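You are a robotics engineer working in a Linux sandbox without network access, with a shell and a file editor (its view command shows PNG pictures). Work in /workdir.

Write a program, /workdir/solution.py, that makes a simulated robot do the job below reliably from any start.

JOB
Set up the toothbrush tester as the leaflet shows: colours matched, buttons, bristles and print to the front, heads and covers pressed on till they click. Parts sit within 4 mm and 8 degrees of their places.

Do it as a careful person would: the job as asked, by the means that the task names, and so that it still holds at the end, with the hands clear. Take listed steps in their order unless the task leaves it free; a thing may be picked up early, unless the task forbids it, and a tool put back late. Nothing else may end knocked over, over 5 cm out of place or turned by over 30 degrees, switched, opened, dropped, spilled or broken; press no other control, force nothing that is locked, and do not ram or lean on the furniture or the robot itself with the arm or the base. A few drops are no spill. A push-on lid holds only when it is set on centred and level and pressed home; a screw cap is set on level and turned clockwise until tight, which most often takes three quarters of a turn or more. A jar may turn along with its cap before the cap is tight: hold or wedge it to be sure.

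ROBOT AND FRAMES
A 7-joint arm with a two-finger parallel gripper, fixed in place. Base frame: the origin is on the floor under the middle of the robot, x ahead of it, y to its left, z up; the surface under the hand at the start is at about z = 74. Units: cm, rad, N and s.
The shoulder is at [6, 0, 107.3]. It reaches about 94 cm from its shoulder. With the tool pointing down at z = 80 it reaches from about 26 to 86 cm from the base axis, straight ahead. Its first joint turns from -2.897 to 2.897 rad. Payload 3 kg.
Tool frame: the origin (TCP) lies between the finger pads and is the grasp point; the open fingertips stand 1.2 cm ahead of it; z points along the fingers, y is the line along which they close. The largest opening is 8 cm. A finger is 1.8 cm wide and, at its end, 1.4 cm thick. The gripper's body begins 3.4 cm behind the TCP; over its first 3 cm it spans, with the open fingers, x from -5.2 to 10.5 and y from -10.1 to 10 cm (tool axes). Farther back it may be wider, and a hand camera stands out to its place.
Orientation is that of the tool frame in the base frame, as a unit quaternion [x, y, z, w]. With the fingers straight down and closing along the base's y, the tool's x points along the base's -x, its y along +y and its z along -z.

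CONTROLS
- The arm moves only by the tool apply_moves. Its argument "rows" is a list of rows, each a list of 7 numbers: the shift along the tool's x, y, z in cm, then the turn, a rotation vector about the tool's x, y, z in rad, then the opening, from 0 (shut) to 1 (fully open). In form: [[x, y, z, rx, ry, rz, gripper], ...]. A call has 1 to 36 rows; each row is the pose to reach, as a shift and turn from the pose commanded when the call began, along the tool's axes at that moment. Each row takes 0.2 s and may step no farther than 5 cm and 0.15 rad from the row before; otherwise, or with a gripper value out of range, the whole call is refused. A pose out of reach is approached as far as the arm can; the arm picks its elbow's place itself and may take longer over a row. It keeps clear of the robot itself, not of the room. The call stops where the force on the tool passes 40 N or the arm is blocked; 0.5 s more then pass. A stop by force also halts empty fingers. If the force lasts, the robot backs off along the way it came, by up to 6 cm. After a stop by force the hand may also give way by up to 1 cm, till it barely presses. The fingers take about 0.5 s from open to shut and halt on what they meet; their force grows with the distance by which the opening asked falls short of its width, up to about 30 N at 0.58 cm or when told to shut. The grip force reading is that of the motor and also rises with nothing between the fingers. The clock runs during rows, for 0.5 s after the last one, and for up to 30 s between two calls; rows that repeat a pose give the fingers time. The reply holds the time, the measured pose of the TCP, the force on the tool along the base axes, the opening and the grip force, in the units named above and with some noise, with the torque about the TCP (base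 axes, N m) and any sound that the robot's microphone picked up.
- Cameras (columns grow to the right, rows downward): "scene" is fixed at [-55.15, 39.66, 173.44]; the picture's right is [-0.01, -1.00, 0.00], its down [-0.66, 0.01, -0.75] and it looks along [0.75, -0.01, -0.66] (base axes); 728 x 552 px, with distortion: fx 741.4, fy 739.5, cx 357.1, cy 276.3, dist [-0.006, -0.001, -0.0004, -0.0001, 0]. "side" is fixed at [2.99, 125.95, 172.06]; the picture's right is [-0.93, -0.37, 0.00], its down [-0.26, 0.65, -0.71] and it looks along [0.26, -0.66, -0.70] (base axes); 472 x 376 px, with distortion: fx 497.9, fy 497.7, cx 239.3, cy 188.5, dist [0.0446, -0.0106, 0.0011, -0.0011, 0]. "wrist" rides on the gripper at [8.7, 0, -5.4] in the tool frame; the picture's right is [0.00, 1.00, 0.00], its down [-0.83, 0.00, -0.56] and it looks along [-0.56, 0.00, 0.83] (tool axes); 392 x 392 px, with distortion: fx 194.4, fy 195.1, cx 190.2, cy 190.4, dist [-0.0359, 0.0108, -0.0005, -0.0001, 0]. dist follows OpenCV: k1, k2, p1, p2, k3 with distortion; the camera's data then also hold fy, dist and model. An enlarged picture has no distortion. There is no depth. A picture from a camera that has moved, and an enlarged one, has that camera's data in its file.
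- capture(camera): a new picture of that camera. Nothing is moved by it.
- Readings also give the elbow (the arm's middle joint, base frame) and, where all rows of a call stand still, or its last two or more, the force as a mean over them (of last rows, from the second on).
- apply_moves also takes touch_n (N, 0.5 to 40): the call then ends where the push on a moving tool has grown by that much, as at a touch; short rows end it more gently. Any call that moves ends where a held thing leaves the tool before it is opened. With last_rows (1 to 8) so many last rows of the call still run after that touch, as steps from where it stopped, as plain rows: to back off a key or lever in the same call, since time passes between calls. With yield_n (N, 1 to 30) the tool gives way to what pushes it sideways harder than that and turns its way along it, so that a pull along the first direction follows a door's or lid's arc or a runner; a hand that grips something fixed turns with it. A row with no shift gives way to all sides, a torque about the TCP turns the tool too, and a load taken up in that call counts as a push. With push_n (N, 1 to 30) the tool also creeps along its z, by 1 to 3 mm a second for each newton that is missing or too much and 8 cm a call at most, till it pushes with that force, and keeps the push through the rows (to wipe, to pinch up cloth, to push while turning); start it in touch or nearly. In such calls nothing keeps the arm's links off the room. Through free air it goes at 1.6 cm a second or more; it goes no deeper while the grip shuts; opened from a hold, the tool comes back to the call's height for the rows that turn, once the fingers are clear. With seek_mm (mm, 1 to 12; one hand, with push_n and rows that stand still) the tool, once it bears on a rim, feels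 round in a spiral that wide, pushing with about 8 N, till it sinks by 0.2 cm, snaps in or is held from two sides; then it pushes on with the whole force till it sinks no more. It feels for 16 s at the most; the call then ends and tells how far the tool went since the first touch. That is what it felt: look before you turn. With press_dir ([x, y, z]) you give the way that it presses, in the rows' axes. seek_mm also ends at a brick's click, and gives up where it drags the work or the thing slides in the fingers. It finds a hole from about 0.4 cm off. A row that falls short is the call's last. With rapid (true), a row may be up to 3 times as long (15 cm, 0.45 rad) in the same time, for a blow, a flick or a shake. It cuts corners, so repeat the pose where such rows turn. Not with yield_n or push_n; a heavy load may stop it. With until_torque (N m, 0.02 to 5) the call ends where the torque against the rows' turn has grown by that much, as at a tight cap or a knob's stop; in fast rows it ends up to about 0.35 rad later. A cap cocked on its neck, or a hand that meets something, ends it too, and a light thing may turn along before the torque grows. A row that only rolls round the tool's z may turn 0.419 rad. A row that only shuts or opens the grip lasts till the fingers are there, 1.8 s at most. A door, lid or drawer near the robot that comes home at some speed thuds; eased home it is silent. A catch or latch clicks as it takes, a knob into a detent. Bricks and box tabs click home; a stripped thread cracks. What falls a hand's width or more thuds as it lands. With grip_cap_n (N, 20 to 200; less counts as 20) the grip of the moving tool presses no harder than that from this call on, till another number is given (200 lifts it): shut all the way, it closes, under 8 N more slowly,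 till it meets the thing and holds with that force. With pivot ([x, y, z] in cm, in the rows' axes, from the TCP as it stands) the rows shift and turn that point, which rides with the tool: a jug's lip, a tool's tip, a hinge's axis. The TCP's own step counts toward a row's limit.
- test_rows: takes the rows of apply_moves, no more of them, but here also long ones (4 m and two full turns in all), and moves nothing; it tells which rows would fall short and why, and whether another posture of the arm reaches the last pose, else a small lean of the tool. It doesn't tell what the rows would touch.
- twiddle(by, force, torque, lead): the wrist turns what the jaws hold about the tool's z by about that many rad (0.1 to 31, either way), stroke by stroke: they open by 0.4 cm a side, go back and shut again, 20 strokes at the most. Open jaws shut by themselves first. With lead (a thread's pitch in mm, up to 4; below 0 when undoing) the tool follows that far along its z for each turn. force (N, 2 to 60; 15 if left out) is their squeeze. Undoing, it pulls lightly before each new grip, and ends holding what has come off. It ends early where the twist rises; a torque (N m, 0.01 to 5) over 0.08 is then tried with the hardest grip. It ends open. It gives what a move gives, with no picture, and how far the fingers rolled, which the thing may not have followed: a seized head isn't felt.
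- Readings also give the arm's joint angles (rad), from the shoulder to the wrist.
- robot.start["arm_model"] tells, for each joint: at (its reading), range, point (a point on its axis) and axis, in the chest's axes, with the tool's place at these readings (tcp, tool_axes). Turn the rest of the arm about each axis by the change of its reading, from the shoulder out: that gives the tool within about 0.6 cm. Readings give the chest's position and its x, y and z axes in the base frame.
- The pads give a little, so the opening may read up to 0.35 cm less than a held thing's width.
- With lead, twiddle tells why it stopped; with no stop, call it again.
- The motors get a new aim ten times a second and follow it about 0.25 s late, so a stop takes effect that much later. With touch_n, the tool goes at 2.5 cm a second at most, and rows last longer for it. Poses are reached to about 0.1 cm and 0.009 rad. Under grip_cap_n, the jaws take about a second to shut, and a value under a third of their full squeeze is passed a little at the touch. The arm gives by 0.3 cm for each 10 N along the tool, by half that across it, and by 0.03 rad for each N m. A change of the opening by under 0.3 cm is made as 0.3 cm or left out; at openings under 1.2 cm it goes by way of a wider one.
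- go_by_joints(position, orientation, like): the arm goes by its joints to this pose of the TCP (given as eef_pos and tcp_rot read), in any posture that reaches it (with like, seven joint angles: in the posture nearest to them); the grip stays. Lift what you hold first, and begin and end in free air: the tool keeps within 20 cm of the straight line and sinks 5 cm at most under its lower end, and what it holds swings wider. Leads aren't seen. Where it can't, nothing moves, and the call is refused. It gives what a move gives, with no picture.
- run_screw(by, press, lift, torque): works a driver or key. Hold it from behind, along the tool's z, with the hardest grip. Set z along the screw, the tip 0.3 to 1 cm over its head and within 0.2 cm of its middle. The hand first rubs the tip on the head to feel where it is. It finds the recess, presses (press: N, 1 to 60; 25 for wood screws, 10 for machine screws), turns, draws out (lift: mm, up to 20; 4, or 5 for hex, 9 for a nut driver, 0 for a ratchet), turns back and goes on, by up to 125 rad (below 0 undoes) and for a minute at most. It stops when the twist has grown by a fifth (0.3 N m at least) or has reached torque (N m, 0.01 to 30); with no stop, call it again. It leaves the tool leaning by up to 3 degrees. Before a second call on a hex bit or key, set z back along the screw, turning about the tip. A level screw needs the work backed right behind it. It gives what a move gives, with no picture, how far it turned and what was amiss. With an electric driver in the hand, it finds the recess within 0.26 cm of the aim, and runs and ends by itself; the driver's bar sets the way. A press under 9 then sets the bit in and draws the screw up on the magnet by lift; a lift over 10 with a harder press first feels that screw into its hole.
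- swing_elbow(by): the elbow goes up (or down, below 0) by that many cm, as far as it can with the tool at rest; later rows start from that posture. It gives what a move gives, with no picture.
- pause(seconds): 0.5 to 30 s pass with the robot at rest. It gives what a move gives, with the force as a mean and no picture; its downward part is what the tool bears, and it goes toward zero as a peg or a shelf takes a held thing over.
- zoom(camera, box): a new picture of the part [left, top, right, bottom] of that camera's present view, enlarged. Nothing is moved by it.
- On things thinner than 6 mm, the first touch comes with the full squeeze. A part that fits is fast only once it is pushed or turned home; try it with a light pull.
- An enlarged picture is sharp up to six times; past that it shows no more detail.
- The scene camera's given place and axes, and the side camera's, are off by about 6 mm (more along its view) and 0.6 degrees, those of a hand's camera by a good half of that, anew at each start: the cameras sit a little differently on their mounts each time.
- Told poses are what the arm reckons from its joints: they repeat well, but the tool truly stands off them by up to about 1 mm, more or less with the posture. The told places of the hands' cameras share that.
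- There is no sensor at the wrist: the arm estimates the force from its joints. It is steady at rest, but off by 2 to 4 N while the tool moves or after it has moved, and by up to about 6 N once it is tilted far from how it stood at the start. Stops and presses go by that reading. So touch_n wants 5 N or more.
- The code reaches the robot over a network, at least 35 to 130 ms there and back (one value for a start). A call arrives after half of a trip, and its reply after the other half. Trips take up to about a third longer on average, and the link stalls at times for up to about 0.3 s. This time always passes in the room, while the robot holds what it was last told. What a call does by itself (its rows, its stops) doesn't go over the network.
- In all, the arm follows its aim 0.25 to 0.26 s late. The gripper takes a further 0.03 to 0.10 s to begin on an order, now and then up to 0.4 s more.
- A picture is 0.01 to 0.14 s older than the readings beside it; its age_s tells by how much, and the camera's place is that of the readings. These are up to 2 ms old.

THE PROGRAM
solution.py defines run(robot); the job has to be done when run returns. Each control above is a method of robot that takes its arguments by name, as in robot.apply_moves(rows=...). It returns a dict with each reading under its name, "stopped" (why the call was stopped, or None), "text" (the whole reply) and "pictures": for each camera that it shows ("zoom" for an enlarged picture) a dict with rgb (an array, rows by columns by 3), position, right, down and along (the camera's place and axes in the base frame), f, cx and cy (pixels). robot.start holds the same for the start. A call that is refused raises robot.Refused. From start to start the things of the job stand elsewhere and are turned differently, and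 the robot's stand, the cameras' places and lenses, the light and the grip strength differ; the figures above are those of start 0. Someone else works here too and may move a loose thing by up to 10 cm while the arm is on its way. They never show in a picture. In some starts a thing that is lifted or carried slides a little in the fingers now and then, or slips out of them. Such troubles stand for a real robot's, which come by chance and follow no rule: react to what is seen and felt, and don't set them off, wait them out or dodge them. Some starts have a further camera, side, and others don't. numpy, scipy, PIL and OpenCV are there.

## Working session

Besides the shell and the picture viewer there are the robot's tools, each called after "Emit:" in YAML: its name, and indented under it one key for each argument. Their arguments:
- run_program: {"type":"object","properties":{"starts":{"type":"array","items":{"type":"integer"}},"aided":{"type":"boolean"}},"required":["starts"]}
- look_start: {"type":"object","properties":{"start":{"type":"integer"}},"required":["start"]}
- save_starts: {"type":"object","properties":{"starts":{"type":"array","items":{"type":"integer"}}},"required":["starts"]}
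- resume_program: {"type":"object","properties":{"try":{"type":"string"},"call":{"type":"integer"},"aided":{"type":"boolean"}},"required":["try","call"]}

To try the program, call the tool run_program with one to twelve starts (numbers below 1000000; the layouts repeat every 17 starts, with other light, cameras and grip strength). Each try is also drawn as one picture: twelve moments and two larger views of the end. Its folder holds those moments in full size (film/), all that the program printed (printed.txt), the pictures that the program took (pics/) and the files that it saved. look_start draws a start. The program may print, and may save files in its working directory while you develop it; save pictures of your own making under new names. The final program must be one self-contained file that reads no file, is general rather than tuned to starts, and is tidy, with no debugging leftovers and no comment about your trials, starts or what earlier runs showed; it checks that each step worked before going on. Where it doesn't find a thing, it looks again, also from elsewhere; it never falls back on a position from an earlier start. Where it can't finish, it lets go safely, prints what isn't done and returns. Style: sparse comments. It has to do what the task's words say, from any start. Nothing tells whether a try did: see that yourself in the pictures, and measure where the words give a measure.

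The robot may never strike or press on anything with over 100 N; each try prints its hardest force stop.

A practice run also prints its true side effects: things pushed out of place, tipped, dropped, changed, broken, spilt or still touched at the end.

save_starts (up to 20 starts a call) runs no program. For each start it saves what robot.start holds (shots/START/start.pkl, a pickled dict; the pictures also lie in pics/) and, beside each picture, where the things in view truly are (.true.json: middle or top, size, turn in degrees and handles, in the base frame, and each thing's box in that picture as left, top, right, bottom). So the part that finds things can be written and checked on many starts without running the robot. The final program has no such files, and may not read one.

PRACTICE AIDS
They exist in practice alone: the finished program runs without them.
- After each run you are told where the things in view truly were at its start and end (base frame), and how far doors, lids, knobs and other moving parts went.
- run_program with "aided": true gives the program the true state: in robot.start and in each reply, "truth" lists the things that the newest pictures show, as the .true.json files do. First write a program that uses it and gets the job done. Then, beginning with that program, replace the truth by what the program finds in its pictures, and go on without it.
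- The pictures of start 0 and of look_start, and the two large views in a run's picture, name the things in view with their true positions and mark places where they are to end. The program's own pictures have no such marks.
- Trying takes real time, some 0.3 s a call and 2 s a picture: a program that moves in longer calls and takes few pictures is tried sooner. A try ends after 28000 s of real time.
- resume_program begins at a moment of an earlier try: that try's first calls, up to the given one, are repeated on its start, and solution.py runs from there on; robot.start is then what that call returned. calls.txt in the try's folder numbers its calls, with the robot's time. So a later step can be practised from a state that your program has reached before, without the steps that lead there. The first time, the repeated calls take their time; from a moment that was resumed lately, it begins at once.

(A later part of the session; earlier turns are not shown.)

```bash
cd /workdir; cat src/*.py > solution.py; cat src/4_*.py src/5_*.py src/6_*.py
```

```text
# ---------------------------------------------------------------- finding things

# Bounds of brightness, log(red / green) and log(blue / green), all relative to the table.
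TONES = {
    "teal": ((0.15, 1.4), (-9, -0.45), (-0.1, 0.32)),
    "pink": ((0.35, 2.0), (0.22, 9), (0.05, 0.4)),
    "blue": ((0.15, 1.0), (-9, 0.0), (0.36, 9)),
    "sky": ((0.6, 2.0), (-0.7, -0.09), (0.08, 0.45)),
    "white": ((1.2, 9), (-0.11, 0.09), (-0.07, 0.16)),
    "black": ((-9, 0.43), (-0.3, 0.2), (-0.03, 0.3)),
    "grey": ((0.15, 0.7), (-0.22, 0.12), (0.04, 0.28)),
    "table": ((0.62, 1.35), (-0.12, 0.12), (-0.1, 0.11)),
}


@lru_cache(200)
def ink_map(view, ink, local=False):
    """How well each pixel agrees with an ink, from 0 to 1."""
    colour = view.smooth / np.median(view.smooth[~view.blind], 0)
    log, bright = np.log(colour + 0.03), colour.mean(2)
    if local:
        around = cv2.medianBlur(np.clip(bright[::4, ::4] * 100, 0, 255).astype(np.uint8), 15)
        bright = bright / np.clip(cv2.resize(around, view.size) / 100, 0.92, 1.25)
    tones = bright, log[..., 0] - log[..., 1], log[..., 2] - log[..., 1]
    return np.prod([np.clip(np.minimum(tone - low, high - tone) / soft + 0.5, 0, 1)
                    for tone, (low, high), soft in zip(tones, TONES[ink], (0.16, 0.1, 0.08))], 0)


def probes(thing, rest):
    """Points that show the thing's ink from above, and points just round it, for a thing at that pose."""
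    if thing.kind in ("leaflet", "card"):
        half, low, high, lean = (21, 1, 26.5, 0.53) if thing.kind == "leaflet" else (10, 5, 14, 0)
        board = rest @ pose(R=np.c_[X, Y, Z + lean * Y])
        across, up = np.linspace(1 - half, half - 1, 8), np.linspace(low, high - 1, 5)
        around = box((-half - 2, half + 2), (0,), up), box(across[::2], (0,), (-2, high + 2))
        return apply(board, box(across, (0,), up)), apply(board, np.vstack(around))
    solids = thing.shape.solids[:1] if thing.kind == "cradle" else thing.shape.solids
    body = np.vstack([vertices for vertices, ink in solids if not ink])
    middle, half = (body.max(0) + body.min(0)) / 2, np.ptp(body, axis=0) / 2
    counts = np.clip(half + 0.25, 1, 6).astype(int)
    steps = [np.linspace(-1, 1, n) * max(0.55 * h, h - 0.9) * (n > 1) for h, n in zip(half, counts)]
    inner, body = apply(rest, box(*steps) + middle), apply(rest, body)
    top = body[:, 2].max()
    inner[:, 2] += (top - inner[:, 2]) * (0.6 if top < TABLE + 4 else 0.15)
    corners = cv2.boxPoints(cv2.minAreaRect(body[:, :2].astype(np.float32)))
    outer = []
    for a, b in zip(corners, np.roll(corners, 1, 0)):
        away = unit((a + b) / 2 - corners.mean(0)) * (0.8 + 0.3 * min(top - TABLE, 3))
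        outer += [(*(a + t * (b - a) + away), inner[:, 2].mean()) for t in (0.15, 0.5, 0.85)]
    return inner, np.array(outer)


def patch(centre, radius, step):
    span = np.arange(-radius, radius + 0.01, step)
    return box(centre[0] + span, centre[1] + span, (0,))


def search(views, thing, rests, spots, others):
    """Tries the thing at all spots, resting in each of the given ways; gives the best pose and its score."""
    known = [(other, piece) for other in others for piece in other.pieces()]
    alike = [piece for other, piece in known if other.kind == "leaflet" or other.ink == thing.ink
             or (thing.ink == "black" and other.ink == "grey" and other.kind != thing.kind + " holder")]
    inks, rings = [], []
    for view in views:
        ink = ring = np.where(view.draw(alike, grow=3), 0.15, ink_map(view, thing.ink, thing.kind == "cradle"))
        if thing.kind in ("cradle", "cover"):
            ring = np.maximum(ink, (1 - ink_map(view, "table")) * ~view.draw([piece for _, piece in known], grow=3))
        inks.append(np.dstack([ink * ~view.blind, ~view.blind]).astype(np.float32))
        rings.append(np.dstack([ring * ~view.blind, ~view.blind]).astype(np.float32))

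    def inked(places, points, images):
        total = 0
        for view, image in zip(views, images):
            pixels = view.project(places[:, None] + points).astype(np.float32)
            total += np.vstack([cv2.remap(image, part, None, cv2.INTER_LINEAR).mean(1)
                                for part in np.array_split(pixels, len(pixels) // 30000 + 1)])
        return total[:, 0] / (total[:, 1] + 0.2 * (min(len(views), 5) - total[:, 1]).clip(0))

    level = probes(thing, rests[0])[0].mean(0) * Z
    spots = spots[inked(spots, level[None], [cv2.dilate(image, np.ones((13, 13))) for image in inks]) > 0.3]
    for refuted in thing.refuted:
        spots = spots[norm(spots[:, :2] - refuted[:2]) > 1.5]
    best = None, 0.0
    for rest in rests if len(spots) else ():
        inner, outer = probes(thing, rest)
        places = spots - inner.mean(0) * (1, 1, 0)
        score = inked(places, inner, inks) - inked(places, outer, rings)
        if score.max() > best[1]:
            ties = places[(score > score.max() - 0.03) & (norm(places - places[score.argmax()]) < 3)]
            best = shifted(rest, ties.mean(0)), score.max()
    return best


# ---------------------------------------------------------------- what stands where

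STORED = {"handle": 0.6, "head": 1.2, "card": 0.4}      # height of a part's foot in its holder
STAND = 30                                              # radius of the robot's stand
FLAT = (1.5, 1.5, 0, 0, 0, 0.2)
TIPS = {                                                # turns from upright in which a fallen part may rest
    "cradle": [0 * X, 1.57 * X, 1.57 * Y, 2.7 * X, 2.6 * Y],
    "handle": [tip * X for tip in (0, 1.57, 1.3, 1.85, 0.9)],
    "head": [tip * X for tip in (0, 1.57, 1.3, 1.85)],
    "cover": [0 * X, 1.57 * X, np.pi * X],
    "card": [tip * X for tip in (0, 1.57, -1.57, 1.3, -1.3, 0.6, -0.6)],
}


def likenesses(thing, T):
    """The turns of a thing about its own axis that look much alike."""
    count, period = {"cradle": (2, np.pi), "cover": (2, np.pi / 2), "handle": (16, 2 * np.pi),
                     "head": (8, 2 * np.pi)}.get(thing.kind, (1, 0))
    return [T @ standing(0, 0, 0, k * period / count) for k in range(count)]


def shows_button(views, T):
    """Whether one of the views shows a handle's white button where that pose has it."""
    for view in views:
        if angle(-T[:3, 1], view.camera[:3, 3] - apply(T, 9.5 * Z)) < 1.25:
            button, body = view.sample(view.project(apply(T, [(0, -1.26, 9.5), (0, -1.26, 10.8)])))[0, :, 1]
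            if button > 1.3 * body:
                return True
    return False


class Table:
    """The things of the job, and where they were last seen."""

    def __init__(self):
        self.plinth, self.leaflet = Thing("plinth", "blue"), Thing("leaflet", "white")
        self.holders = {kind: Thing(name + " holder", "grey")
                        for kind, name in (("handle", "handle"), ("head", "head"), ("card", "poster"))}
        self.parts = [Thing("cradle", "white") for _ in POCKETS]
        self.parts += [Thing(kind, ink) for kind in ("handle", "head", "cover") for ink in COLOURS]
        self.parts.append(Thing("card", "sky"))
        self.views = []
        self.edge = None        # a pose on the table's front edge, with y inwards

    def known(self, *but):
        things = self.plinth, self.leaflet, *self.holders.values(), *self.parts
        return [thing for thing in things if thing.T is not None and thing not in but]

    def ground(self, spots, inset=0.0):
        """The height over the table of the plinth or holder that is under each spot."""
        heights = np.zeros(len(spots))
        for stand in self.known(self.leaflet, *self.parts):
            top = stand.shape.solids[0][0].max(0)
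            heights[(abs(apply(inverse(stand.T), spots))[:, :2] < top[:2] - inset).all(1)] = top[2]
        return heights

    def seek(self, views, thing, centre, radius):
        """Looks for an upright thing round a centre; notes its pose if it is there."""
        large = np.ptp(thing.shape.vertices[:, 0]) > 10
        count = 22 if large else 8 if thing.kind == "cradle" else 1
        yaws = np.arctan2(centre[1], centre[0]) - np.pi / 2 + wrap(np.arange(count) * np.pi / count, np.pi)
        rests = [standing(0, 0, TABLE + STORED.get(thing.kind, 0), yaw) for yaw in yaws]
        T, score = search(views, thing, rests, patch(centre, radius, 1.0 if large else 0.45), self.known(thing))
        thing.T = None
        if score > (0.6 if thing.kind == "cover" else 0.33):
            starts = [T] if thing.kind in ROUND else likenesses(thing, T)
            slack = FLAT[:5] + (0 if thing.kind in ROUND else 0.2,)
            found = best_fit(views, thing, starts, slack, 3 if large else 0.7, self.known())
            thing.T = found.T if found.share > 0.45 else None if large else T
        return thing.T is not None

    def seek_stored(self, views, part):
        """Looks for a part in the sockets of its holder."""
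        holder = self.holders[part.kind]
        if holder.T is None:
            return False
        sockets = apply(holder.T, box(SOCKETS[part.kind], (0,), (0,))) * (1, 1, 0)
        rest = pose((0, 0, TABLE + STORED[part.kind]), holder.T[:3, :3])
        T, score = search(views, part, [rest], np.vstack([patch(s, 0.3, 0.15) for s in sockets]), self.known(part))
        part.T = shifted(rest, sockets[norm(sockets - T[:3, 3]).argmin()]) if score > 0.2 else None
        return part.T is not None

    def guesses(self, views, part, spots):
        """For each way that a fallen part may rest, the pose that its colour suggests; the likeliest first."""
        found, heights = [], self.ground(spots)
        low = (part.kind in self.holders) | (self.ground(spots, 1.5) == 0)
        spots = np.vstack([spots[low], (spots + np.outer(heights, Z))[heights > 0]])
        for tip in TIPS[part.kind]:
            rests = [part.resting(turn(yaw * Z) @ turn(tip)) for yaw in np.arange(24) * np.pi / 12]
            found.append(search(views, part, rests, spots, self.known(part)))
        return [T for T, score in sorted(found, key=lambda guess: -guess[1]) if score > 0.3]

    def settle(self, views, part):
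        """Measures the whole pose of a fallen part in close views; tells whether it is there."""
        starts, pivot = [part.T], pose(part.shape.vertices.mean(0))
        for T in self.guesses(views, part, patch(part.middle(), 3, 0.3)):
            if part.kind in ROUND:
                ends = [T] if T[2, 2] > 0.9 else [T, T @ pivot @ pose(R=turn(np.pi * Y)) @ inverse(pivot)]
                starts += [end @ standing(0, 0, 0, k * np.pi / 2) for end in ends for k in range(4)]
            else:
                middle = pose(part.middle(T))
                yaws = np.arange(12) * np.pi / 6 if part.kind != "card" else (0, np.pi)
                starts += [middle @ standing(0, 0, 0, yaw) @ inverse(middle) @ T for yaw in yaws]
        settings = (1, 1, 0.5, 0.1, 0.1, 0.3), 0.6 + 0.06 * part.size, self.known()
        found = best_fit(views, part, starts, *settings)
        if found.share < 0.9:
            centred = [shifted(T, (part.middle(found.T) - part.middle(T)) * (1, 1, 0)) for T in starts]
            found = best_fit(views, part, [found.T] + centred, *settings)
        # A cradle's outline is the same either way up, but its peg cannot be sunk in what it rests on.
        peg = apply(found.T, [3.2 * Z])
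        if part.kind == "cradle" and peg[0, 2] < TABLE + self.ground(peg)[0] - 0.4:
            found.T = found.T @ pose(2.2 * Z, turn(np.pi * X))
        found = best_fit(views, part, likenesses(part, found.T), (0.5, 0.5, 0.5, 0.2, 0.2, 0.2), 0.4, self.known())
        if found.share > 0.55:
            part.T, part.faced = found.T, part.kind != "handle" or shows_button(views, found.T)
        return found.share > 0.55

    def tell_front(self, views, card):
        """Turns the card's pose to agree with its print, which has a dark band at the foot. Its back is plain."""
        view = max(views, key=lambda view: abs(unit(apply(inverse(card.T), view.camera[:3, 3]))[1]))
        reds = []
        for z in (3.0, 7.0, 11.0):
            points = apply(card.T, box(np.arange(-9, 9.1, 0.5), (0,), (z,)))
            free = ~np.any([other.hides(view.camera[:3, 3], points) for other in self.known(card)], 0)
            reds.append(np.median(view.sample(view.project(points[free if free.any() else ~free]))[..., 0]))
        foot, top = np.array(reds)[::2] < 0.6 * reds[1]
        if (foot or top) != (apply(inverse(card.T), view.camera[:3, 3])[1] < 0):
            card.T = card.T @ standing(0, 0, 0, np.pi)
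        swung_round = card.lost is not None and abs(card.T[2, 2]) < 0.3 and card.T[:3, 0] @ card.lost[:3, 0] < 0
        if not foot and (top or swung_round):
            card.T = card.T @ pose(14 * Z, turn(np.pi * Y))

    def take_stock(self, views, held=None):
        """Finds the leaflet, the holders and the loose parts; gives the parts that it could not find."""
        self.views, centre = views, self.plinth.T[:3, 3]
        if self.edge is None:
            self.find_edge()
        loose = [part for part in self.parts if not (part.done or part.clicked or part is held)]
        for part in loose:
            part.T = None
        self.follow(views, self.leaflet, centre, 60)
        for kind in ("card", "handle", "head", "cradle", "cover"):
            parts = sorted((part for part in loose if part.kind == kind and not part.fallen),
                           key=lambda part: part.ink != "pink")
            holder = self.holders.get(kind)
            if holder and parts and self.seek(views, parts[0], centre, 65):
                self.follow(views, holder, parts[0].T[:3, 3], 8)
            elif holder and holder.T is not None:
                self.follow(views, holder, holder.T[:3, 3], 14)
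            for part in parts:
                if kind not in ROUND or not self.seek_stored(views, part):
                    self.seek(views, part, centre, 65)
        for part in loose:
            if part.fallen:
                part.T = next(iter(self.guesses(views, part, patch(centre, 65, 0.6))), None)
        return [part for part in loose if part.T is None]

    def follow(self, views, thing, centre, radius):
        """Looks for a large thing unless it is seen where it was. It keeps its pose if it is not found."""
        before = thing.T
        if before is None or fit(views, thing, before, (0.2, 0.2, 0, 0, 0, 0.01), 0.3, self.known()).share < 0.6:
            if not self.seek(views, thing, centre, radius):
                thing.T = before

    def bare(self, points):
        """Whether the last wide pictures show the bare table at all these points."""
        seen = np.zeros(len(points))
        for view in self.views:
            pixels = view.project(points)
            seen = np.maximum(seen, view.sample(pixels, ink_map(view, "table"))[0] * view.shows(pixels))
        return seen > 0.6

    def bears(self, part, T):
        """Whether the table reaches under the whole of the part, were it at T."""
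        points = part.points(T)
        corners = cv2.boxPoints(cv2.minAreaRect(points[:, :2].astype(np.float32)))
        return self.bare(np.c_[corners, np.full(4, TABLE)]).all()

    def find_edge(self):
        """Finds the table's front edge, as the clearest long step in colour before the plinth."""
        depths, clearest = np.arange(-45, -8, 0.2), 0.03
        for yaw in np.linspace(-0.2, 0.2, 81):
            frame, steps = self.plinth.T @ standing(0, 0, 0, yaw), []
            for view in self.views:
                pixels = view.project(apply(frame, box(np.arange(-45, 46, 3), depths, (0,))))
                colours = np.log(view.sample(pixels)[0].clip(0) + 5).reshape(-1, len(depths), 3)
                seen = view.shows(pixels).reshape(-1, len(depths))
                steps.append(np.ma.array(norm(colours[:, 2:] - colours[:, :-2]), mask=~(seen[:, 2:] & seen[:, :-2])))
            steps = np.ma.vstack(steps)
            clear = np.where(steps.count(0) > 30, np.ma.median(steps, 0).filled(0), 0)
            if clear.max() > clearest:
                clearest, self.edge = clear.max(), frame @ pose(depths[clear.argmax() + 1] * Y)

    def inset(self, points):
        """How far points lie inside the table's front edge."""
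        return np.inf if self.edge is None else apply(inverse(self.edge), points)[..., 1]

    def gap(self, points):
        """How far a set of points keeps over the table, or else beyond its edge and the robot's stand."""
        beyond = np.minimum(-self.inset(points), norm(points[..., :2]) - STAND)
        return np.maximum(points[..., 2].min(-1) - TABLE, beyond.min(-1))

    def read_labels(self, view):
        """Gives each part its place, by the colours of the labels on the plinth's front."""
        spots = [view.project(apply(self.plinth.T, box(u + np.linspace(-1.5, 1.5, 7), (-6,), (1.3, 1.5, 1.7))))
                 for u in POCKETS]
        labels = np.log([np.median(view.sample(pixels)[0], 0) + 3 for pixels in spots])
        redness = labels[:, 0] - labels[:, 1]
        teal, black, pink = np.argsort(redness)
        if min(redness[pink] - redness[black], redness[black] - redness[teal]) < 0.2:
            return False
        for k, pocket in enumerate((teal, pink, black)):
            cradle, handle, head, cover = self.parts[k:12:3]
            cradle.base, cradle.seat = self.plinth, (POCKETS[pocket], -1.2, 2.3)
            handle.base, handle.seat = cradle, (0, 0, 2.2)
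            head.base, head.seat = handle, (0, 0, 13.0)
            cover.base, cover.seat = head, (0, -0.3, 5.1)
        self.parts[-1].base, self.parts[-1].seat = self.plinth, (0, 4.6, 1.2)
        return True


# ---------------------------------------------------------------- the arm

# Places from the wrist's centre, along the sixth axis and towards the elbow, and the arm's radius there.
LIMBS = np.array([(0, 0, 5), (4, 0, 5.3), (8, 0, 5.3), (9, 7, 3.5), (8.5, 13, 3.5), (5, 18, 5), (0, 22, 6), (0, 30, 7)])


class Arm:
    """Moves the tool, keeps track of where it is and was told to be, and models the arm's reach."""

    def __init__(self, robot):
        self.robot = robot
        self.sounds = []
        self.read(robot.start)
        self.aim = self.at.copy()
        self.width = min(self.opening, 8.0)
        model = robot.start["arm_model"]
        chest = pose(robot.start["chest position"], np.array(robot.start["chest axes"]).T)
        self.zero, self.limits = np.array(model["at"]), np.array(model["range"])
        self.pivots = apply(chest, model["point"])
        self.axes = np.array([unit(chest[:3, :3] @ axis) for axis in model["axis"]])
        self.tool = chest @ pose(model["tcp"], Rotation.from_matrix(np.array(model["tool_axes"]).T).as_matrix())

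    def read(self, reply):
        self.at = pose(reply["eef_pos"], Rotation.from_quat(reply["tcp_rot"]).as_matrix())
        self.joints = np.array(reply["joint angles"])
        self.opening, self.force = reply["opening"], np.array(reply["force"])
        if reply.get("heard"):
            self.sounds.append(str(reply["heard"]))
        return reply.get("stopped")

    def chain(self, q):
        T, pivots, axes = np.eye(4), np.empty((7, 3)), np.empty((7, 3))
        for i in range(7):
            pivots[i], axes[i] = apply(T, self.pivots[i]), T[:3, :3] @ self.axes[i]
            R = turn(self.axes[i] * (q[i] - self.zero[i]))
            T = T @ pose(self.pivots[i] - R @ self.pivots[i], R)
        return T @ self.tool, pivots, axes

    def limbs(self, q):
        """Balls that fill the wrist and the forearm, as their centres and radii."""
        _, pivots, axes = self.chain(q)
        back = axes[4] * np.sign(axes[4] @ (pivots[3] - pivots[5]))
        return pivots[5] + LIMBS[:, :2] @ np.array([axes[5], back]), LIMBS[:, 2]

    def bearing(self, T):
        d = T[..., :3, 3] - self.pivots[0]
        return np.arctan2(d[..., 1], d[..., 0])

    def roll(self, T, near=None):
        """What the last joint would read at this pose, were the fingers to point straight down."""
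        near = self.limits[6].mean() if near is None else near
        return near + wrap(self.bearing(T) + np.pi - twist_of(T) - near)

    def solve(self, T):
        """Joint angles, elbow up, that reach the pose with some room to spare; None if there are none."""
        q = np.array([self.bearing(T), 0.3, 0, 1.9, 0, 0.9, self.roll(T)])
        low, high = self.limits[:, 0] + 0.08, self.limits[:, 1] - 0.08
        low[3], high[3] = 0.56, self.limits[3, 1] - 0.02
        middle = self.limits[6].mean()
        for _ in range(40):
            tool, pivots, axes = self.chain(q)
            error = np.r_[(T[:3, 3] - tool[:3, 3]) / 40, cv2.Rodrigues(T[:3, :3] @ tool[:3, :3].T)[0][:, 0]]
            if norm(error) < 2e-3:
                return q if low[6] < q[6] < high[6] else None
            J = np.vstack([np.cross(axes, tool[:3, 3] - pivots).T / 40, axes.T]) * (1, 1, 0, 1, 1, 1, 1)
            step = J.T @ np.linalg.solve(J @ J.T + 1e-3 * np.eye(6), error)
            q = q + step / max(1, norm(step) / 0.5)
            q = np.r_[np.clip(q, low, high)[:6], middle + wrap(q[6] - middle)]
        return None

    def line(self, A, B, step=4.0, ease=False):
        """Poses from A to B; the tool turns the way round that the last joint allows."""
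        swing_a, yaw_a, swing_b, yaw_b = swing_of(A), twist_of(A), swing_of(B), twist_of(B)
        spin, sweep = wrap(yaw_b - yaw_a), self.bearing(B) - self.bearing(A)
        if abs(spin - sweep) > 0.4:
            ends = (A, self.solve(A)), (B, self.solve(B))
            first, last = (self.roll(T, None if q is None else q[6]) for T, q in ends)
            spin = sweep - last + first
        rows = max(norm(B[:3, 3] - A[:3, 3]) / step, (abs(spin) + norm(swing_b - swing_a)) / 0.13)
        n = max(1, int(np.ceil(rows * (1.3 if ease else 1))))
        ts = np.arange(1, n + 1) / n
        if ease:
            ts = ts - 0.28 * np.sin(2 * np.pi * ts) / (2 * np.pi)
        return [pose(A[:3, 3] + t * (B[:3, 3] - A[:3, 3]),
                     turn(swing_a + t * (swing_b - swing_a)) @ down(yaw_a + t * spin)) for t in ts]

    def follow(self, poses, **options):
        """Runs the tool through the poses; tells whether it got through without a stop."""
        for i in range(0, len(poses), 36):
            steps = [inverse(self.aim) @ T for T in poses[i:i + 36]]
            turns = [rotvec(step) for step in steps]
            for k in range(1, len(turns)):
                if norm(turns[k] - turns[k - 1]) > 3:
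                    turns[k] = turns[k] - 2 * np.pi * unit(turns[k])
            rows = [[*map(float, step[:3, 3]), *map(float, w), self.width / 8] for step, w in zip(steps, turns)]
            stopped = self.read(self.robot.apply_moves(rows=rows, **options))
            self.aim = pose(poses[i:i + 36][-1][:3, 3], turn(rotvec(poses[i:i + 36][-1])))
            if stopped:
                same_axes = norm(rotvec(inverse(self.at) @ self.aim)) < 0.015 and "measured" not in stopped
                self.aim = pose(self.at[:3, 3], (self.aim if same_axes else self.at)[:3, :3])
                return False
        return True

    def through(self, stations, step=3.6):
        """Free moves along straight lines, to rest at the last station."""
        poses = [self.aim]
        for T in stations:
            poses += self.line(poses[-1], T, step, ease=True)
        arrived = self.follow(poses[1:] + poses[-1:])
        off = inverse(self.at) @ self.aim
        if norm(off[:3, 3]) > 0.35 or norm(rotvec(off)) > 0.02:
            self.aim = self.at.copy()
        off = inverse(self.at) @ stations[-1]
        return arrived and norm(off[:3, 3]) < 0.8 and norm(rotvec(off)) < 0.04

    def by_joints(self, T, like):
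        stopped = self.read(self.robot.go_by_joints(position=T[:3, 3].tolist(), like=like.tolist(),
                                                    orientation=Rotation.from_matrix(T[:3, :3]).as_quat().tolist()))
        self.aim = self.at.copy() if stopped else T
        return not stopped

    def raise_elbow(self):
        """Brings the elbow, which drifts as the tool travels, back up to where the model has it."""
        start, goal = self.joints, self.solve(self.aim)
        if goal is None or abs(goal - start)[6] > 2:
            return True
        count = int(abs(goal - start).max() / 0.4 + 0.7)
        try:
            return all(self.by_joints(self.aim, start + (goal - start) * (k + 1) / count) for k in range(count))
        except self.robot.Refused:
            return True

    def shift(self, d, step=1.0, **options):
        return self.follow(self.line(self.aim, shifted(self.aim, d), step) + [shifted(self.aim, d)], **options)

    def trim(self, T, step=0.8, **options):
        """A short move that takes the measured pose, rather than the commanded one, to T."""
        target = pose(self.aim[:3, 3] + T[:3, 3] - self.at[:3, 3], T[:3, :3] @ self.at[:3, :3].T @ self.aim[:3, :3])
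        return self.follow(self.line(self.aim, target, step) + [target], **options)

    def press(self, poses, **options):
        """Runs the tool through the poses while it finds its own height by pressing down."""
        self.follow(poses, press_dir=[float(v) for v in -self.aim[2, :3]], **options)
        self.aim = pose(self.at[:3, 3], self.aim[:3, :3])

    def jaws(self, width, rows=3, **options):
        self.width = float(np.clip(width, 0, 8))
        self.follow([self.aim] * rows, **options)


class Eye:
    """The wrist camera."""

    def __init__(self, arm):
        self.arm = arm
        self.mount = CAMERA.copy()
        self.lens = arm.robot.capture(camera="wrist")["pictures"]["wrist"]

    def zoom(self, frame, held=False):
        picture = self.arm.robot.zoom(camera="wrist", box=[int(v) for v in frame])["pictures"]["zoom"]
        axes = np.stack([picture["right"], picture["down"], picture["along"]], 1)
        tool = pose(self.arm.at[:3, 3], Rotation.from_matrix(axes @ CAMERA[:3, :3].T).as_matrix())
        hand = [box((-3, 2.0), (-10, 10), (-5, -3.4))] + ([] if held else finger_pieces(self.arm.opening))
        view = View(picture, tool @ self.mount, [apply(tool, piece) for piece in hand])
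        view.tool = tool
        return view

    def wide(self, load=()):
        view = self.zoom((0, 0, *self.lens["rgb"].shape[1::-1]))
        view.blind |= view.draw(load, grow=6)
        return view

    def shoot(self, points, margin=0.5, held=False):
        """An enlarged picture that just takes in these points."""
        q = apply(inverse(self.arm.at @ self.mount), points)
        depth = np.maximum(q[:, 2:], 1)
        pixels = self.lens["f"] * q[:, :2] / depth + (self.lens["cx"], self.lens["cy"])
        size = np.array(self.lens["rgb"].shape[1::-1])
        low, high = np.clip(pixels.min(0), 0, size), np.clip(pixels.max(0), 0, size)
        half = (high - low).max() / 2 + 3 + margin * self.lens["f"] / depth.mean()
        half = np.clip(half, size.max() / 12, size.min() / 2)
        middle = np.clip((low + high) / 2, half, size - half)
        return self.zoom((*(middle - half), *(middle + half)), held)

    def station(self, target, yaw, elevation, distance):
        """The tool pose from which the camera sees the target a little above the fingers."""
        R = down(yaw, elevation - 1.13)
        sight = np.array([np.cos(yaw) * np.cos(elevation), np.sin(yaw) * np.cos(elevation), np.sin(elevation)])
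        return pose(target + distance * sight - R @ CAMERA[:3, 3], R)

    def calibrate(self, views, plinth):
        """Finds how the camera really sits on the hand, and the plinth's pose, from views of the plinth's top."""
        start = plinth.T

        def place(x):
            for view in views:
                view.camera = view.tool @ CAMERA @ pose(x[:3], turn(x[3:6]))
            return start @ standing(*x[6:10])

        def misses(x):
            T = place(x)
            edges = [(((found - view.project(apply(T, points))) * normals).sum(1) - x[10]) * clear
                     for view, (points, normals, found, clear) in zip(views, pairs)]
            return np.concatenate(edges + [x[:3] / 0.5, x[3:6] / 0.01, x[10:] / 0.3])

        x = np.zeros(11)
        for reach in (20, 14, 9, 5, 3, 2):
            pairs = [matches(view, plinth, place(x), reach) for view in views]
            result = optimize.least_squares(misses, x, loss="cauchy", f_scale=reach / 4,
                                            x_scale=[1] * 3 + [0.03] * 3 + [1] * 3 + [0.05, 10])
            x = result.x
        plinth.T = place(x)
        self.mount = CAMERA @ pose(x[:3], turn(x[3:6]))
        return np.median(abs(result.fun[result.fun != 0]))
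```

```bash
cd /workdir; cat src/7_*.py
```

```text
# ---------------------------------------------------------------- planning

HOVER = 6.0
LOW = 4.7                       # a load is carried at least this high over the table
NOTHING = np.zeros((1, 3))      # stands for no surface at all
SYMMETRY = {"cradle": 2, "cover": 4}


@dataclass(eq=False)
class Grasp:
    T: np.ndarray       # the tool's pose in the thing's frame
    width: float
    cost: float = 0.0
    play: float = 1.8   # how much wider the fingers stand as they come down
    skew: float = 0.0   # how far the hand must lean across the thing to reach it

    def tool(self, T):
        return T @ self.T @ pose(R=turn(self.skew * X))

    def akin(self, other):
        """Whether both hold the same corner of the card, with each finger on the same face."""
        return self.T[0, 3] * other.T[0, 3] > 0 and self.T[:3, 1] @ other.T[:3, 1] > 0


def level(tool):
    return lean_of(tool) > 1.5


def backed(tool, distance):
    """Where the hand comes from: from above, or from behind if it is level."""
    return shifted(tool, distance * (-tool[:3, 2] if level(tool) else Z))


def grasps(points, yaws, tilts, width, cost=0.0):
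    return [Grasp(pose(point, down(yaw, tilt)), width, cost + 0.05 * k)
            for k, point in enumerate(points) for yaw in yaws for tilt in tilts]


FRONT, BACK = -np.pi / 2, np.pi / 2
TILTS = (0, -0.25, 0.25, -0.5, 0.5)
ASIDE = (0, -0.5, 0.5, -1, 1, -1.57, 1.57, -2.3, 2.3, 3.14)
GRASPS = {
    "cradle": [grasp for yaw, width in ((FRONT, 4.0), (BACK, 4.0), (0, 4.8), (np.pi, 4.8)) for grasp in
               grasps([(0, 0, 2.2), (0, 0, 2.55)], [yaw], TILTS + (-0.8, 0.8), width, 0.01 * width)
               + grasps([turn(yaw * Z) @ (-1.4, 0, 2.3)], [yaw], (0.55, 0.65, 0.8), width)],
    "handle": [grasp for a in ASIDE for grasp in grasps([(0, 0, 12)], [FRONT + a], TILTS, 2.35, 0.3 * abs(a))],
    "head": [grasp for a in ASIDE for grasp in grasps([(0, 0, 4.9)], [FRONT + a], TILTS, 0.9, 0.3 * abs(a))],
    "cover": grasps([(0, 0, 1.6), (0, 0, 1.9)], (FRONT, BACK, 0, np.pi), TILTS, 1.9),
    "card": [grasp for side in (-1, 1) for way, cost in ((1, 0), (-1, 2.5)) for grasp in
             grasps([(9.0 * side, 0, 13.0)], [0 if side * way > 0 else np.pi],
                    -way * np.array([0, 0.3, 0.6, 0.97, 1.08, 1.2]), 0.3, cost)],
}
# Where a lying part is taken: heights along its axis, and how far above that axis.
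LYING = {"cradle": ((2.45, 1.7, 1.1), (0, 0.7, 1.4)), "handle": ((11.3, 9.5), (0.1, 0.45, 0.8)),
         "head": ((4.9,), (0.4, 0.7, 0.95)), "cover": ((1.5, 1.0), (0.45, 0.8))}


def grasps_for(part):
    """The ways to take a part as it rests."""
    R = part.T[:3, :3]
    if R[2, 2] > 0.8 or part.kind == "card":
        return GRASPS[part.kind]
    heights, lifts = LYING[part.kind]
    size = np.ptp(part.shape.vertices, axis=0)
    if part.kind in ROUND:
        across = [(unit(np.cross(R[:, 2], Z)), 2.45 if part.kind == "handle" else 0.9, heights)]
    else:
        across = [(R[:, k], size[k], heights if k < 2 else (size[k] / 2,)) for k in range(3) if abs(R[2, k]) < 0.35]
    found = []
    for axis, width, heights in across:
        for y in (axis, -axis):
            z = -unit(Z - y * y[2])
            axes = np.c_[np.cross(y, z), y, z]
            found += [Grasp(inverse(part.T) @ pose(apply(part.T, height * Z) - lift * z, axes @ turn(tilt * Y)),
                            width, 0.05 * k + 0.3 * lift)
                      for k, height in enumerate(heights) for lift in lifts for tilt in np.arange(-0.45, 0.8, 0.15)]
    return found


def hand_boxes(opening):
    """Lowest and highest (x, |y|, z) of boxes round the hand, in the tool frame. The first three are a finger."""
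    h = opening / 2
    return np.array([[(-0.95, h, -1.1), (0.95, h + 1.45, 1.22)],
                     [(-1.1, h + 0.4, -2.0), (1.1, h + 2.2, -0.6)],
                     [(-1.3, h + 0.4, -3.4), (1.3, h + 2.9, -2.0)],
                     [(-3.3, -3.3, -11), (3.3, 10.3, -3.4)],
                     [(-5.3, -2.3, -9), (10.6, 2.3, -3.4)],
                     [(-5.5, -5.5, -30), (5.5, 5.5, -11)]])


def box_gap(points, low, high):
    if not len(points):
        return np.inf
    out = np.maximum(low - points, points - high)
    return (norm(np.maximum(out, 0)) + np.minimum(out.max(1), 0)).min()


class Planner:
    """Finds grasps and paths that the arm reaches and that keep clear of the things on the table."""

    def __init__(self, arm, table):
        self.arm, self.table = arm, table

    def surfaces(self, *but):
        return np.vstack([NOTHING] + [apply(thing.T, thing.shape.skin) for thing in self.table.known(*but)])

    def clearance(self, T, opening, surfaces, load=None, thinner=0.3):
        """The least gap from the hand, or from a load (thing, its pose in the tool frame), to these surfaces
        and the table. The fingers, whose shape is known best, count as somewhat thinner."""
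        local = apply(inverse(T), surfaces[norm(surfaces - T[:3, 3]) < 34])
        folded = np.c_[local[:, 0], abs(local[:, 1]), local[:, 2]]
        gaps = []
        for i, (low, high) in enumerate(hand_boxes(opening)):
            corners = apply(T, box(*zip(low * (1, 0, 1) - high * Y, high)))
            gaps.append(min(box_gap(folded, low, high), self.table.gap(corners)) + thinner * (i < 3))
        if load:
            thing, grip = load
            corners = thing.shape.vertices
            gaps += [box_gap(apply(inverse(grip), local), corners.min(0), corners.max(0)),
                     thing.points(T @ grip)[:, 2].min() - TABLE]
        return min(gaps)

    def elbow_room(self, T, surfaces, drift=0.0):
        """The least gap from the wrist and forearm to these surfaces. It counts as small where the elbow
        or the wrist is stretched, and as negative beyond the arm's reach."""
        joints = self.arm.solve(T)
        if joints is None:
            return -1.0
        centres, radii = self.arm.limbs(joints)
        gaps = np.minimum(self.table.gap(centres[:, None]), cdist(centres, surfaces).min(1)) - radii - drift
        return min(*gaps, 10 + 9 * joints[1], 8 * joints[3] - 2.9, 1.6 + 8 * abs(joints[5]), 20 - 10 * abs(joints[4]))

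    def reachable(self, T, surfaces, drift=0.0):
        return self.elbow_room(T, surfaces, drift) > 1.5

    def risk(self, part, T, grasp, surfaces):
        """What it costs that the arm comes near other things as it comes down on the part, were that at T."""
        tool, opening = grasp.tool(T), grasp.width + grasp.play
        own = apply(inverse(grasp.T), part.shape.skin)
        if min(box_gap(np.c_[own[:, 0], abs(own[:, 1]), own[:, 2]], *b) for b in hand_boxes(opening)[3:]) < 0.3:
            return np.inf
        hand = min(self.clearance(backed(tool, distance), opening, surfaces) for distance in (0, 1.5, 3.5, HOVER))
        stations = [tool, backed(tool, HOVER)] + [shifted(tool, 30 * Z)] * int(level(tool))
        arm = hand > 0.42 and min(self.elbow_room(station, surfaces) for station in stations)
        return 0.3 * max(0.7 - hand, 0) + 0.3 * max(4.5 - arm, 0) if arm > 1.5 else np.inf

    def takes(self, part, *ignored, among=None):
        """The grasps with which the hand gets at the part where it is."""
        surfaces, found = self.surfaces(part, *ignored), []
        for grasp in grasps_for(part) if among is None else among:
            options = [grasp, replace(grasp, play=0.9, cost=grasp.cost + 0.7)]
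            if part.kind == "card" and part.T[2, 2] > 0.99:
                options += [replace(grasp, skew=skew, cost=grasp.cost + 5) for skew in (-0.06, 0.06, -0.13, 0.13)]
            for option in options:
                risk = self.risk(part, part.T, option, surfaces)
                if risk < np.inf:
                    found.append(replace(option, cost=option.cost + risk))
                    break
        return [grasp for grasp in found if not grasp.skew] or found

    def link(self, part, options, targets, check=None):
        """The best of the grasps that serves at one of the targets, given as (pose, cost), with that pose."""
        if not options or not targets:
            return None
        surfaces, holds = self.surfaces(part), np.array([grasp.T for grasp in options])
        tools = np.array([T for T, _ in targets])[:, None] @ holds
        costs = (lean_of(tools) ** 2 + lean_of(part.T @ holds) ** 2 + [0.3 * part.mishaps(hold) for hold in holds]
                 + 0.04 * abs(wrap(twist_of(tools) - self.arm.bearing(tools) - np.pi))
                 + np.add.outer([cost for _, cost in targets], [grasp.cost for grasp in options]))
        lowest = (tools[..., 2, :3] @ box((-5.3, 10.6), (0,), (-3.4,)).T).min(-1) + tools[..., 2, 3]
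        costs[(lean_of(tools) > 1.45) | (lowest < TABLE + 0.4)] = np.inf
        least, best = np.inf, None
        for i, k in zip(*np.unravel_index(np.argsort(costs, axis=None, kind="stable"), costs.shape)):
            if costs[i, k] >= least:
                break
            grasp, target = options[k], targets[i][0]
            total = costs[i, k] + self.risk(part, target, Grasp(grasp.T, grasp.width), surfaces)
            if total < least and (check is None or check(grasp, target)):
                least, best = total, (grasp, target)
        return best

    def room(self, part, T, surfaces):
        """The gap round the part, were it at T."""
        corners = part.shape.vertices
        return box_gap(apply(inverse(T), surfaces), corners.min(0), corners.max(0))

    def free_spots(self, part, surfaces):
        """A few roomy and a few handy spots on the table, with their costs. Handy ones are near the part and
        well away from the table's edge."""
        spots = apply(self.table.plinth.T, box(np.arange(-39, 40, 3), np.arange(-18, 16, 3), (0,)))
        around = lathe((0, 4))[::4]
        spots = spots[self.table.bare((spots[:, None] + around).reshape(-1, 3)).reshape(len(spots), -1).all(1)]
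        room = np.minimum(cdist(spots[:, :2], surfaces[:, :2]).min(1), 13)
        strain = np.interp(norm(spots[:, :2]), (36, 46, 58, 80), (1.5, 0, 0, 1.2))
        costs = ((0.04 + 0.008 * part.size) * (13 - room) + strain + 0.02 * norm((spots - part.middle())[:, :2])
                 + np.interp(self.table.inset(spots), (0, 12, 15, 40), (2.4, 0, 0, 1.2)))
        chosen = []
        for ranking, count, apart in ((4 * strain - room, 5, 8), (costs, 10, 4)):
            for k in np.argsort(ranking):
                if room[k] > 4 and len(chosen) < count and all(norm(spots[k] - spots[i]) > apart for i in chosen):
                    chosen.append(k)
        return [(spots[k], costs[k]) for k in chosen]

    def stopovers(self, part):
        """Poses on free spots of the table, with their costs, from which the part is easier to take."""
        surfaces = self.surfaces(part)
        tips = [(0.4, 1)] if part.kind in SYMMETRY else []
        if tips and part.T[2, 2] < -0.5:
            tips += [(1.57, 2), (2.2 if part.kind == "cover" else 1.95, 2.5)]
        rests = [(np.eye(3), 0.0)] + [(turn(tip * axis), cost) for tip, cost in tips for axis in (X, -X, Y, -Y)]
        if part.T[2, 2] < 0.8 and part.kind != "card":
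            rests.append((part.T[:3, :3], 5))
        found = []
        for spot, toll in self.free_spots(part, surfaces):
            for R, cost in rests:
                for yaw in np.arange(12) * np.pi / 6:
                    T = part.resting(turn(yaw * Z) @ R)
                    T = shifted(T, (spot - part.middle(T)) * (1, 1, 0))
                    if self.room(part, T, surfaces) > 2 and self.table.bears(part, T):
                        found.append((T, cost + toll + (0 if part.faced else angle(T[:3, 1], spot * (1, 1, 0)))))
        return found

    def obstacles(self, part):
        """A grasp that only loose parts are in the way of, and those parts."""
        loose = [other for other in self.table.known(part) if other.kind in ROUND and not other.done]
        choices = [(grasp, [other for other in loose if self.hinders(other, other.T, part, grasp)])
                   for grasp in self.takes(part, *loose)]
        return min(choices, key=lambda choice: len(choice[1]) + choice[0].cost, default=(None, []))

    def hinders(self, other, T, part, grasp):
        alone = self.risk(part, part.T, grasp, NOTHING)
        return self.risk(part, part.T, grasp, apply(T, other.shape.skin)) > alone + 0.4

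    def ways_apart(self, part):
        """The top of a small part, and the shifts that give it the most room."""
        surfaces, skin = self.surfaces(part), apply(part.T, part.shape.skin)
        top = skin[skin[:, 2] > skin[:, 2].max() - 0.1].mean(0)
        others = surfaces[surfaces[:, 2] > skin[:, 2].min() + 0.2]

        def merit(way):
            return (sum(self.room(part, shifted(part.T, t * way), others) for t in (0.2, 0.5, 1))
                    - 2 * max(norm((top + way)[:2]) - 80, 0))

        ways = [way for way in lathe((0, 4.5))[::2] if self.table.bears(part, shifted(part.T, way))]
        return top, sorted(ways, key=merit, reverse=True)[:3]

    def ways_off(self, card):
        """The middle of a card that rests on other things, and the shifts that best bring it down on the table."""
        top, surfaces, heights = card.middle() + 0.15 * Z, self.surfaces(card), card.points()[:, 2]
        surfaces, axes = surfaces[surfaces[:, 2] < heights.max()], turn(yaw_of(card.T) * Z)

        def under(way):
            return (abs((surfaces - top - way) @ axes[:, :2]) < (10.6, 7.6)).all(1)

        def toll(way):
            swept = np.any([under(t * way) for t in np.linspace(0, 1, 6)], 0) & ~under(0)
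            inset = self.table.inset(top + way)
            return (swept @ np.where(surfaces[:, 2] > heights.min(), 1, 0.05) + under(way).sum() + norm(way)
                    + inset + 30 * max(8 - inset, norm((top + way)[:2]) - 80, 0))

        ways = lathe(*[(TABLE + 0.5 - top[2], distance) for distance in range(4, 23, 3)])[::2]
        return top, sorted(ways, key=toll)[:5]

    def way_out(self, part):
        """Where to set the shut fingertips on a part that is hemmed in, and the shift that draws it clear."""
        surfaces = self.surfaces(part)
        top, ways = self.ways_off(part) if part.kind == "card" else self.ways_apart(part)
        hands = [down(self.arm.bearing(part.T) + np.pi + aside, tilt)
                 for tilt in (0, -0.15, 0.15, -0.4, 0.4, -0.65, 0.65)
                 for aside in sorted(np.arange(-11, 13) * np.pi / 12, key=abs)]
        hands.sort(key=lambda R: part.mishaps(inverse(part.T) @ pose(R=R)))
        for margin, way, R in product((0.9, 0.3), ways, hands):
            edges = box((-0.9, 0.9), (0,), (1.2,)) @ R.T
            edges = edges[edges[:, 2] < edges[:, 2].min() + 0.3]
            for lead in (0, 0.4, 0.8)[:1 + len(edges)]:
                tool = pose(top + lead * unit(way) - edges.mean(0), R)
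                stations = [shifted(tool, d) for d in (0 * Z, way, way * (0.5, 0.5, 0), 1.5 * Z, HOVER * Z)]
                if (all(self.clearance(T, 0, surfaces, thinner=margin) > margin + 0.25 for T in stations)
                        and all(self.reachable(T, surfaces) for T in stations)):
                    return tool, way * (1, 1, 0)
        return None

    def way_to_edge(self, card, options):
        """Poses by which a flat card slides to where the hand can take it by a corner that juts over the edge."""
        edge, surfaces = self.table.edge, self.surfaces(card)
        face = pose(R=turn(np.sign(card.T[2, 1]) * np.pi / 2 * X)) @ pose(-7 * Z)
        us, vs, yaws = np.arange(-62, 63, 2), np.arange(2, 62, 2), np.arange(24) * np.pi / 12
        spots, low = box(us, vs, (0,)), apply(inverse(edge), surfaces[surfaces[:, 2] < TABLE + 0.5])
        gaps = np.array([cdist(*(p @ turn(yaw * Z)[:, :2] / (10, 7) for p in (spots, low)), "chebyshev").min(1) - 1
                         for yaw in yaws])
        places = apply(edge, spots)
        open_ground = (self.table.bare(places) | (norm(places - card.middle()) < 15)) & (spots[:, 1] > 3)
        toll = np.where(open_ground & (norm(places[:, :2]) < 83), 1 + 100 * np.maximum(0.2 - gaps, 0), np.inf)
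        toll = toll.reshape(len(yaws), len(us), len(vs))
        toll[:, [0, -1]] = toll[:, :, [0, -1]] = np.inf

        def laid(k, i, j, inset=0.0):
            return edge @ standing(us[i], vs[j] + inset, 0.15, yaws[k]) @ face

        here, steps = inverse(edge) @ card.T @ inverse(face), box(*[(-1, 0, 1)] * 3).astype(int)
        start = round(yaw_of(here) / yaws[1]) % len(yaws), abs(us - here[0, 3]).argmin(), abs(vs - here[1, 3]).argmin()
        cost = np.full(toll.shape, np.inf)
        cost[start] = 0
        for _ in range(100):
            reached = ndimage.grey_erosion(cost, structure=-0.3 * norm(steps).reshape(3, 3, 3), mode="wrap")
            cost = np.minimum(cost, reached + toll)
        for k, i in zip(*np.unravel_index(np.argsort(cost[:, :, 1], axis=None), cost.shape[:2])):
            if not cost[k, i, 1] < 400:
                return []
            moved = laid(k, i, 1, inset=0.7)
            jutting = [grasp for grasp in options if self.table.gap(grasp.tool(moved)[None, :3, 3]) > 1.5]
            if any(self.risk(card, moved, grasp, surfaces) < 0.3 for grasp in jutting):
                cells = [np.array([k, i, 1])]
                while tuple(cells[-1]) != start:
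                    around = (cells[-1] + steps) % cost.shape
                    cells.append(around[np.argmin(cost[tuple(around.T)] + 0.3 * norm(steps))])
                return [laid(*cell) for cell in cells[-2::-1] or cells]

    def stroke(self, card, way):
        """Poses of the open fingertips on the card's middle that take it along as much of the way as they can."""
        surfaces, best = self.surfaces(card), []

        def clear(T):
            return self.clearance(shifted(T, 0.3 * Z), 8, surfaces) > 0.7 and self.reachable(T, surfaces)

        for yaw in np.arange(24) * np.pi / 12:
            tools = [pose(card.middle(T) + 1.35 * Z, down(yaw_of(T) + yaw)) for T in [card.T, *way]]
            best = max(best, list(takewhile(clear, tools)), key=len)
        return best

    def low_road(self, goal, opening, load):
        """Stations that lead low along a line before the plinth, and then up beside the goal."""
        arm, plinth, surfaces = self.arm, self.table.plinth.T, self.surfaces(load[0])
        for distance in range(8, 15):
            for tilt in (0, 0.12, 0.25):
                top = pose(goal[:3, 3] - distance * plinth[:3, 1], down(yaw_of(plinth) + FRONT, tilt))
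                foot = shifted(top, (TABLE + LOW - load[0].points(top @ load[1])[:, 2].min()) * Z)
                corner = shifted(foot, (arm.aim - foot)[:3, 3] @ plinth[:3, 0] * plinth[:3, 0])
                poses = [corner] + arm.line(corner, foot, 2.0) + arm.line(foot, top, 2.0)
                if (all(self.clearance(T, opening, surfaces, load) > 2.05 for T in poses)
                        and all(self.reachable(T, surfaces, drift=4) for T in poses[::-3])):
                    return corner, foot, top
        return ()

    def path(self, goal, opening, load=None):
        """Two stations, over the start and over the goal, drawn in where the arm's reach is short."""
        arm, start = self.arm, self.arm.aim
        surfaces = self.surfaces(*(load or ())[:1])
        if not self.reachable(goal, surfaces):
            return None
        ends = start, goal
        needs = [min(1.5, self.clearance(T, opening, surfaces, load) - 0.15) for T in ends]
        near = norm(goal[:2, 3] - start[:2, 3]) < 3 and norm(rotvec(inverse(start) @ goal)) < 0.3

        def clear(poses, need):
            return all(self.clearance(T, opening, surfaces, load) >= need for T in poses)

        @cache
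        def station(end, height, pull):
            T = ends[end]
            over = shifted(T, (height - T[2, 3]) * Z - pull * turn(arm.bearing(T) * Z) @ X)
            leg = arm.line(T, over, 1.5)
            if np.allclose(over, T) or all(self.reachable(T, surfaces) for T in leg[::-5]) and clear(leg, needs[end]):
                return over
            return None

        heights = np.r_[start[2, 3], goal[2, 3], np.arange(TABLE + 8, TABLE + 60, 2.5)]
        options = product(heights, (0, 6, 14, 24), (0, 6, 14, 24))
        for height, *pulls in sorted(options, key=lambda o: abs(o[0] - start[2, 3]) + abs(o[0] - goal[2, 3])
                                     - 0.1 * o[0] + 1.5 * (o[1] + o[2])):
            first, second = (station(end, height, pull) for end, pull in enumerate(pulls))
            if first is None or second is None:
                continue
            across = arm.line(first, second, 2.0)
            if near and clear(across, min(needs)):
                return first, second
            if load and min(load[0].points(T @ load[1])[:, 2].min() for T in across) < TABLE + LOW - 0.2:
                continue
            if clear(across, 2.0) and all(self.reachable(T, surfaces, drift=4) for T in across[::-3]):
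                return first, second
        return None
```

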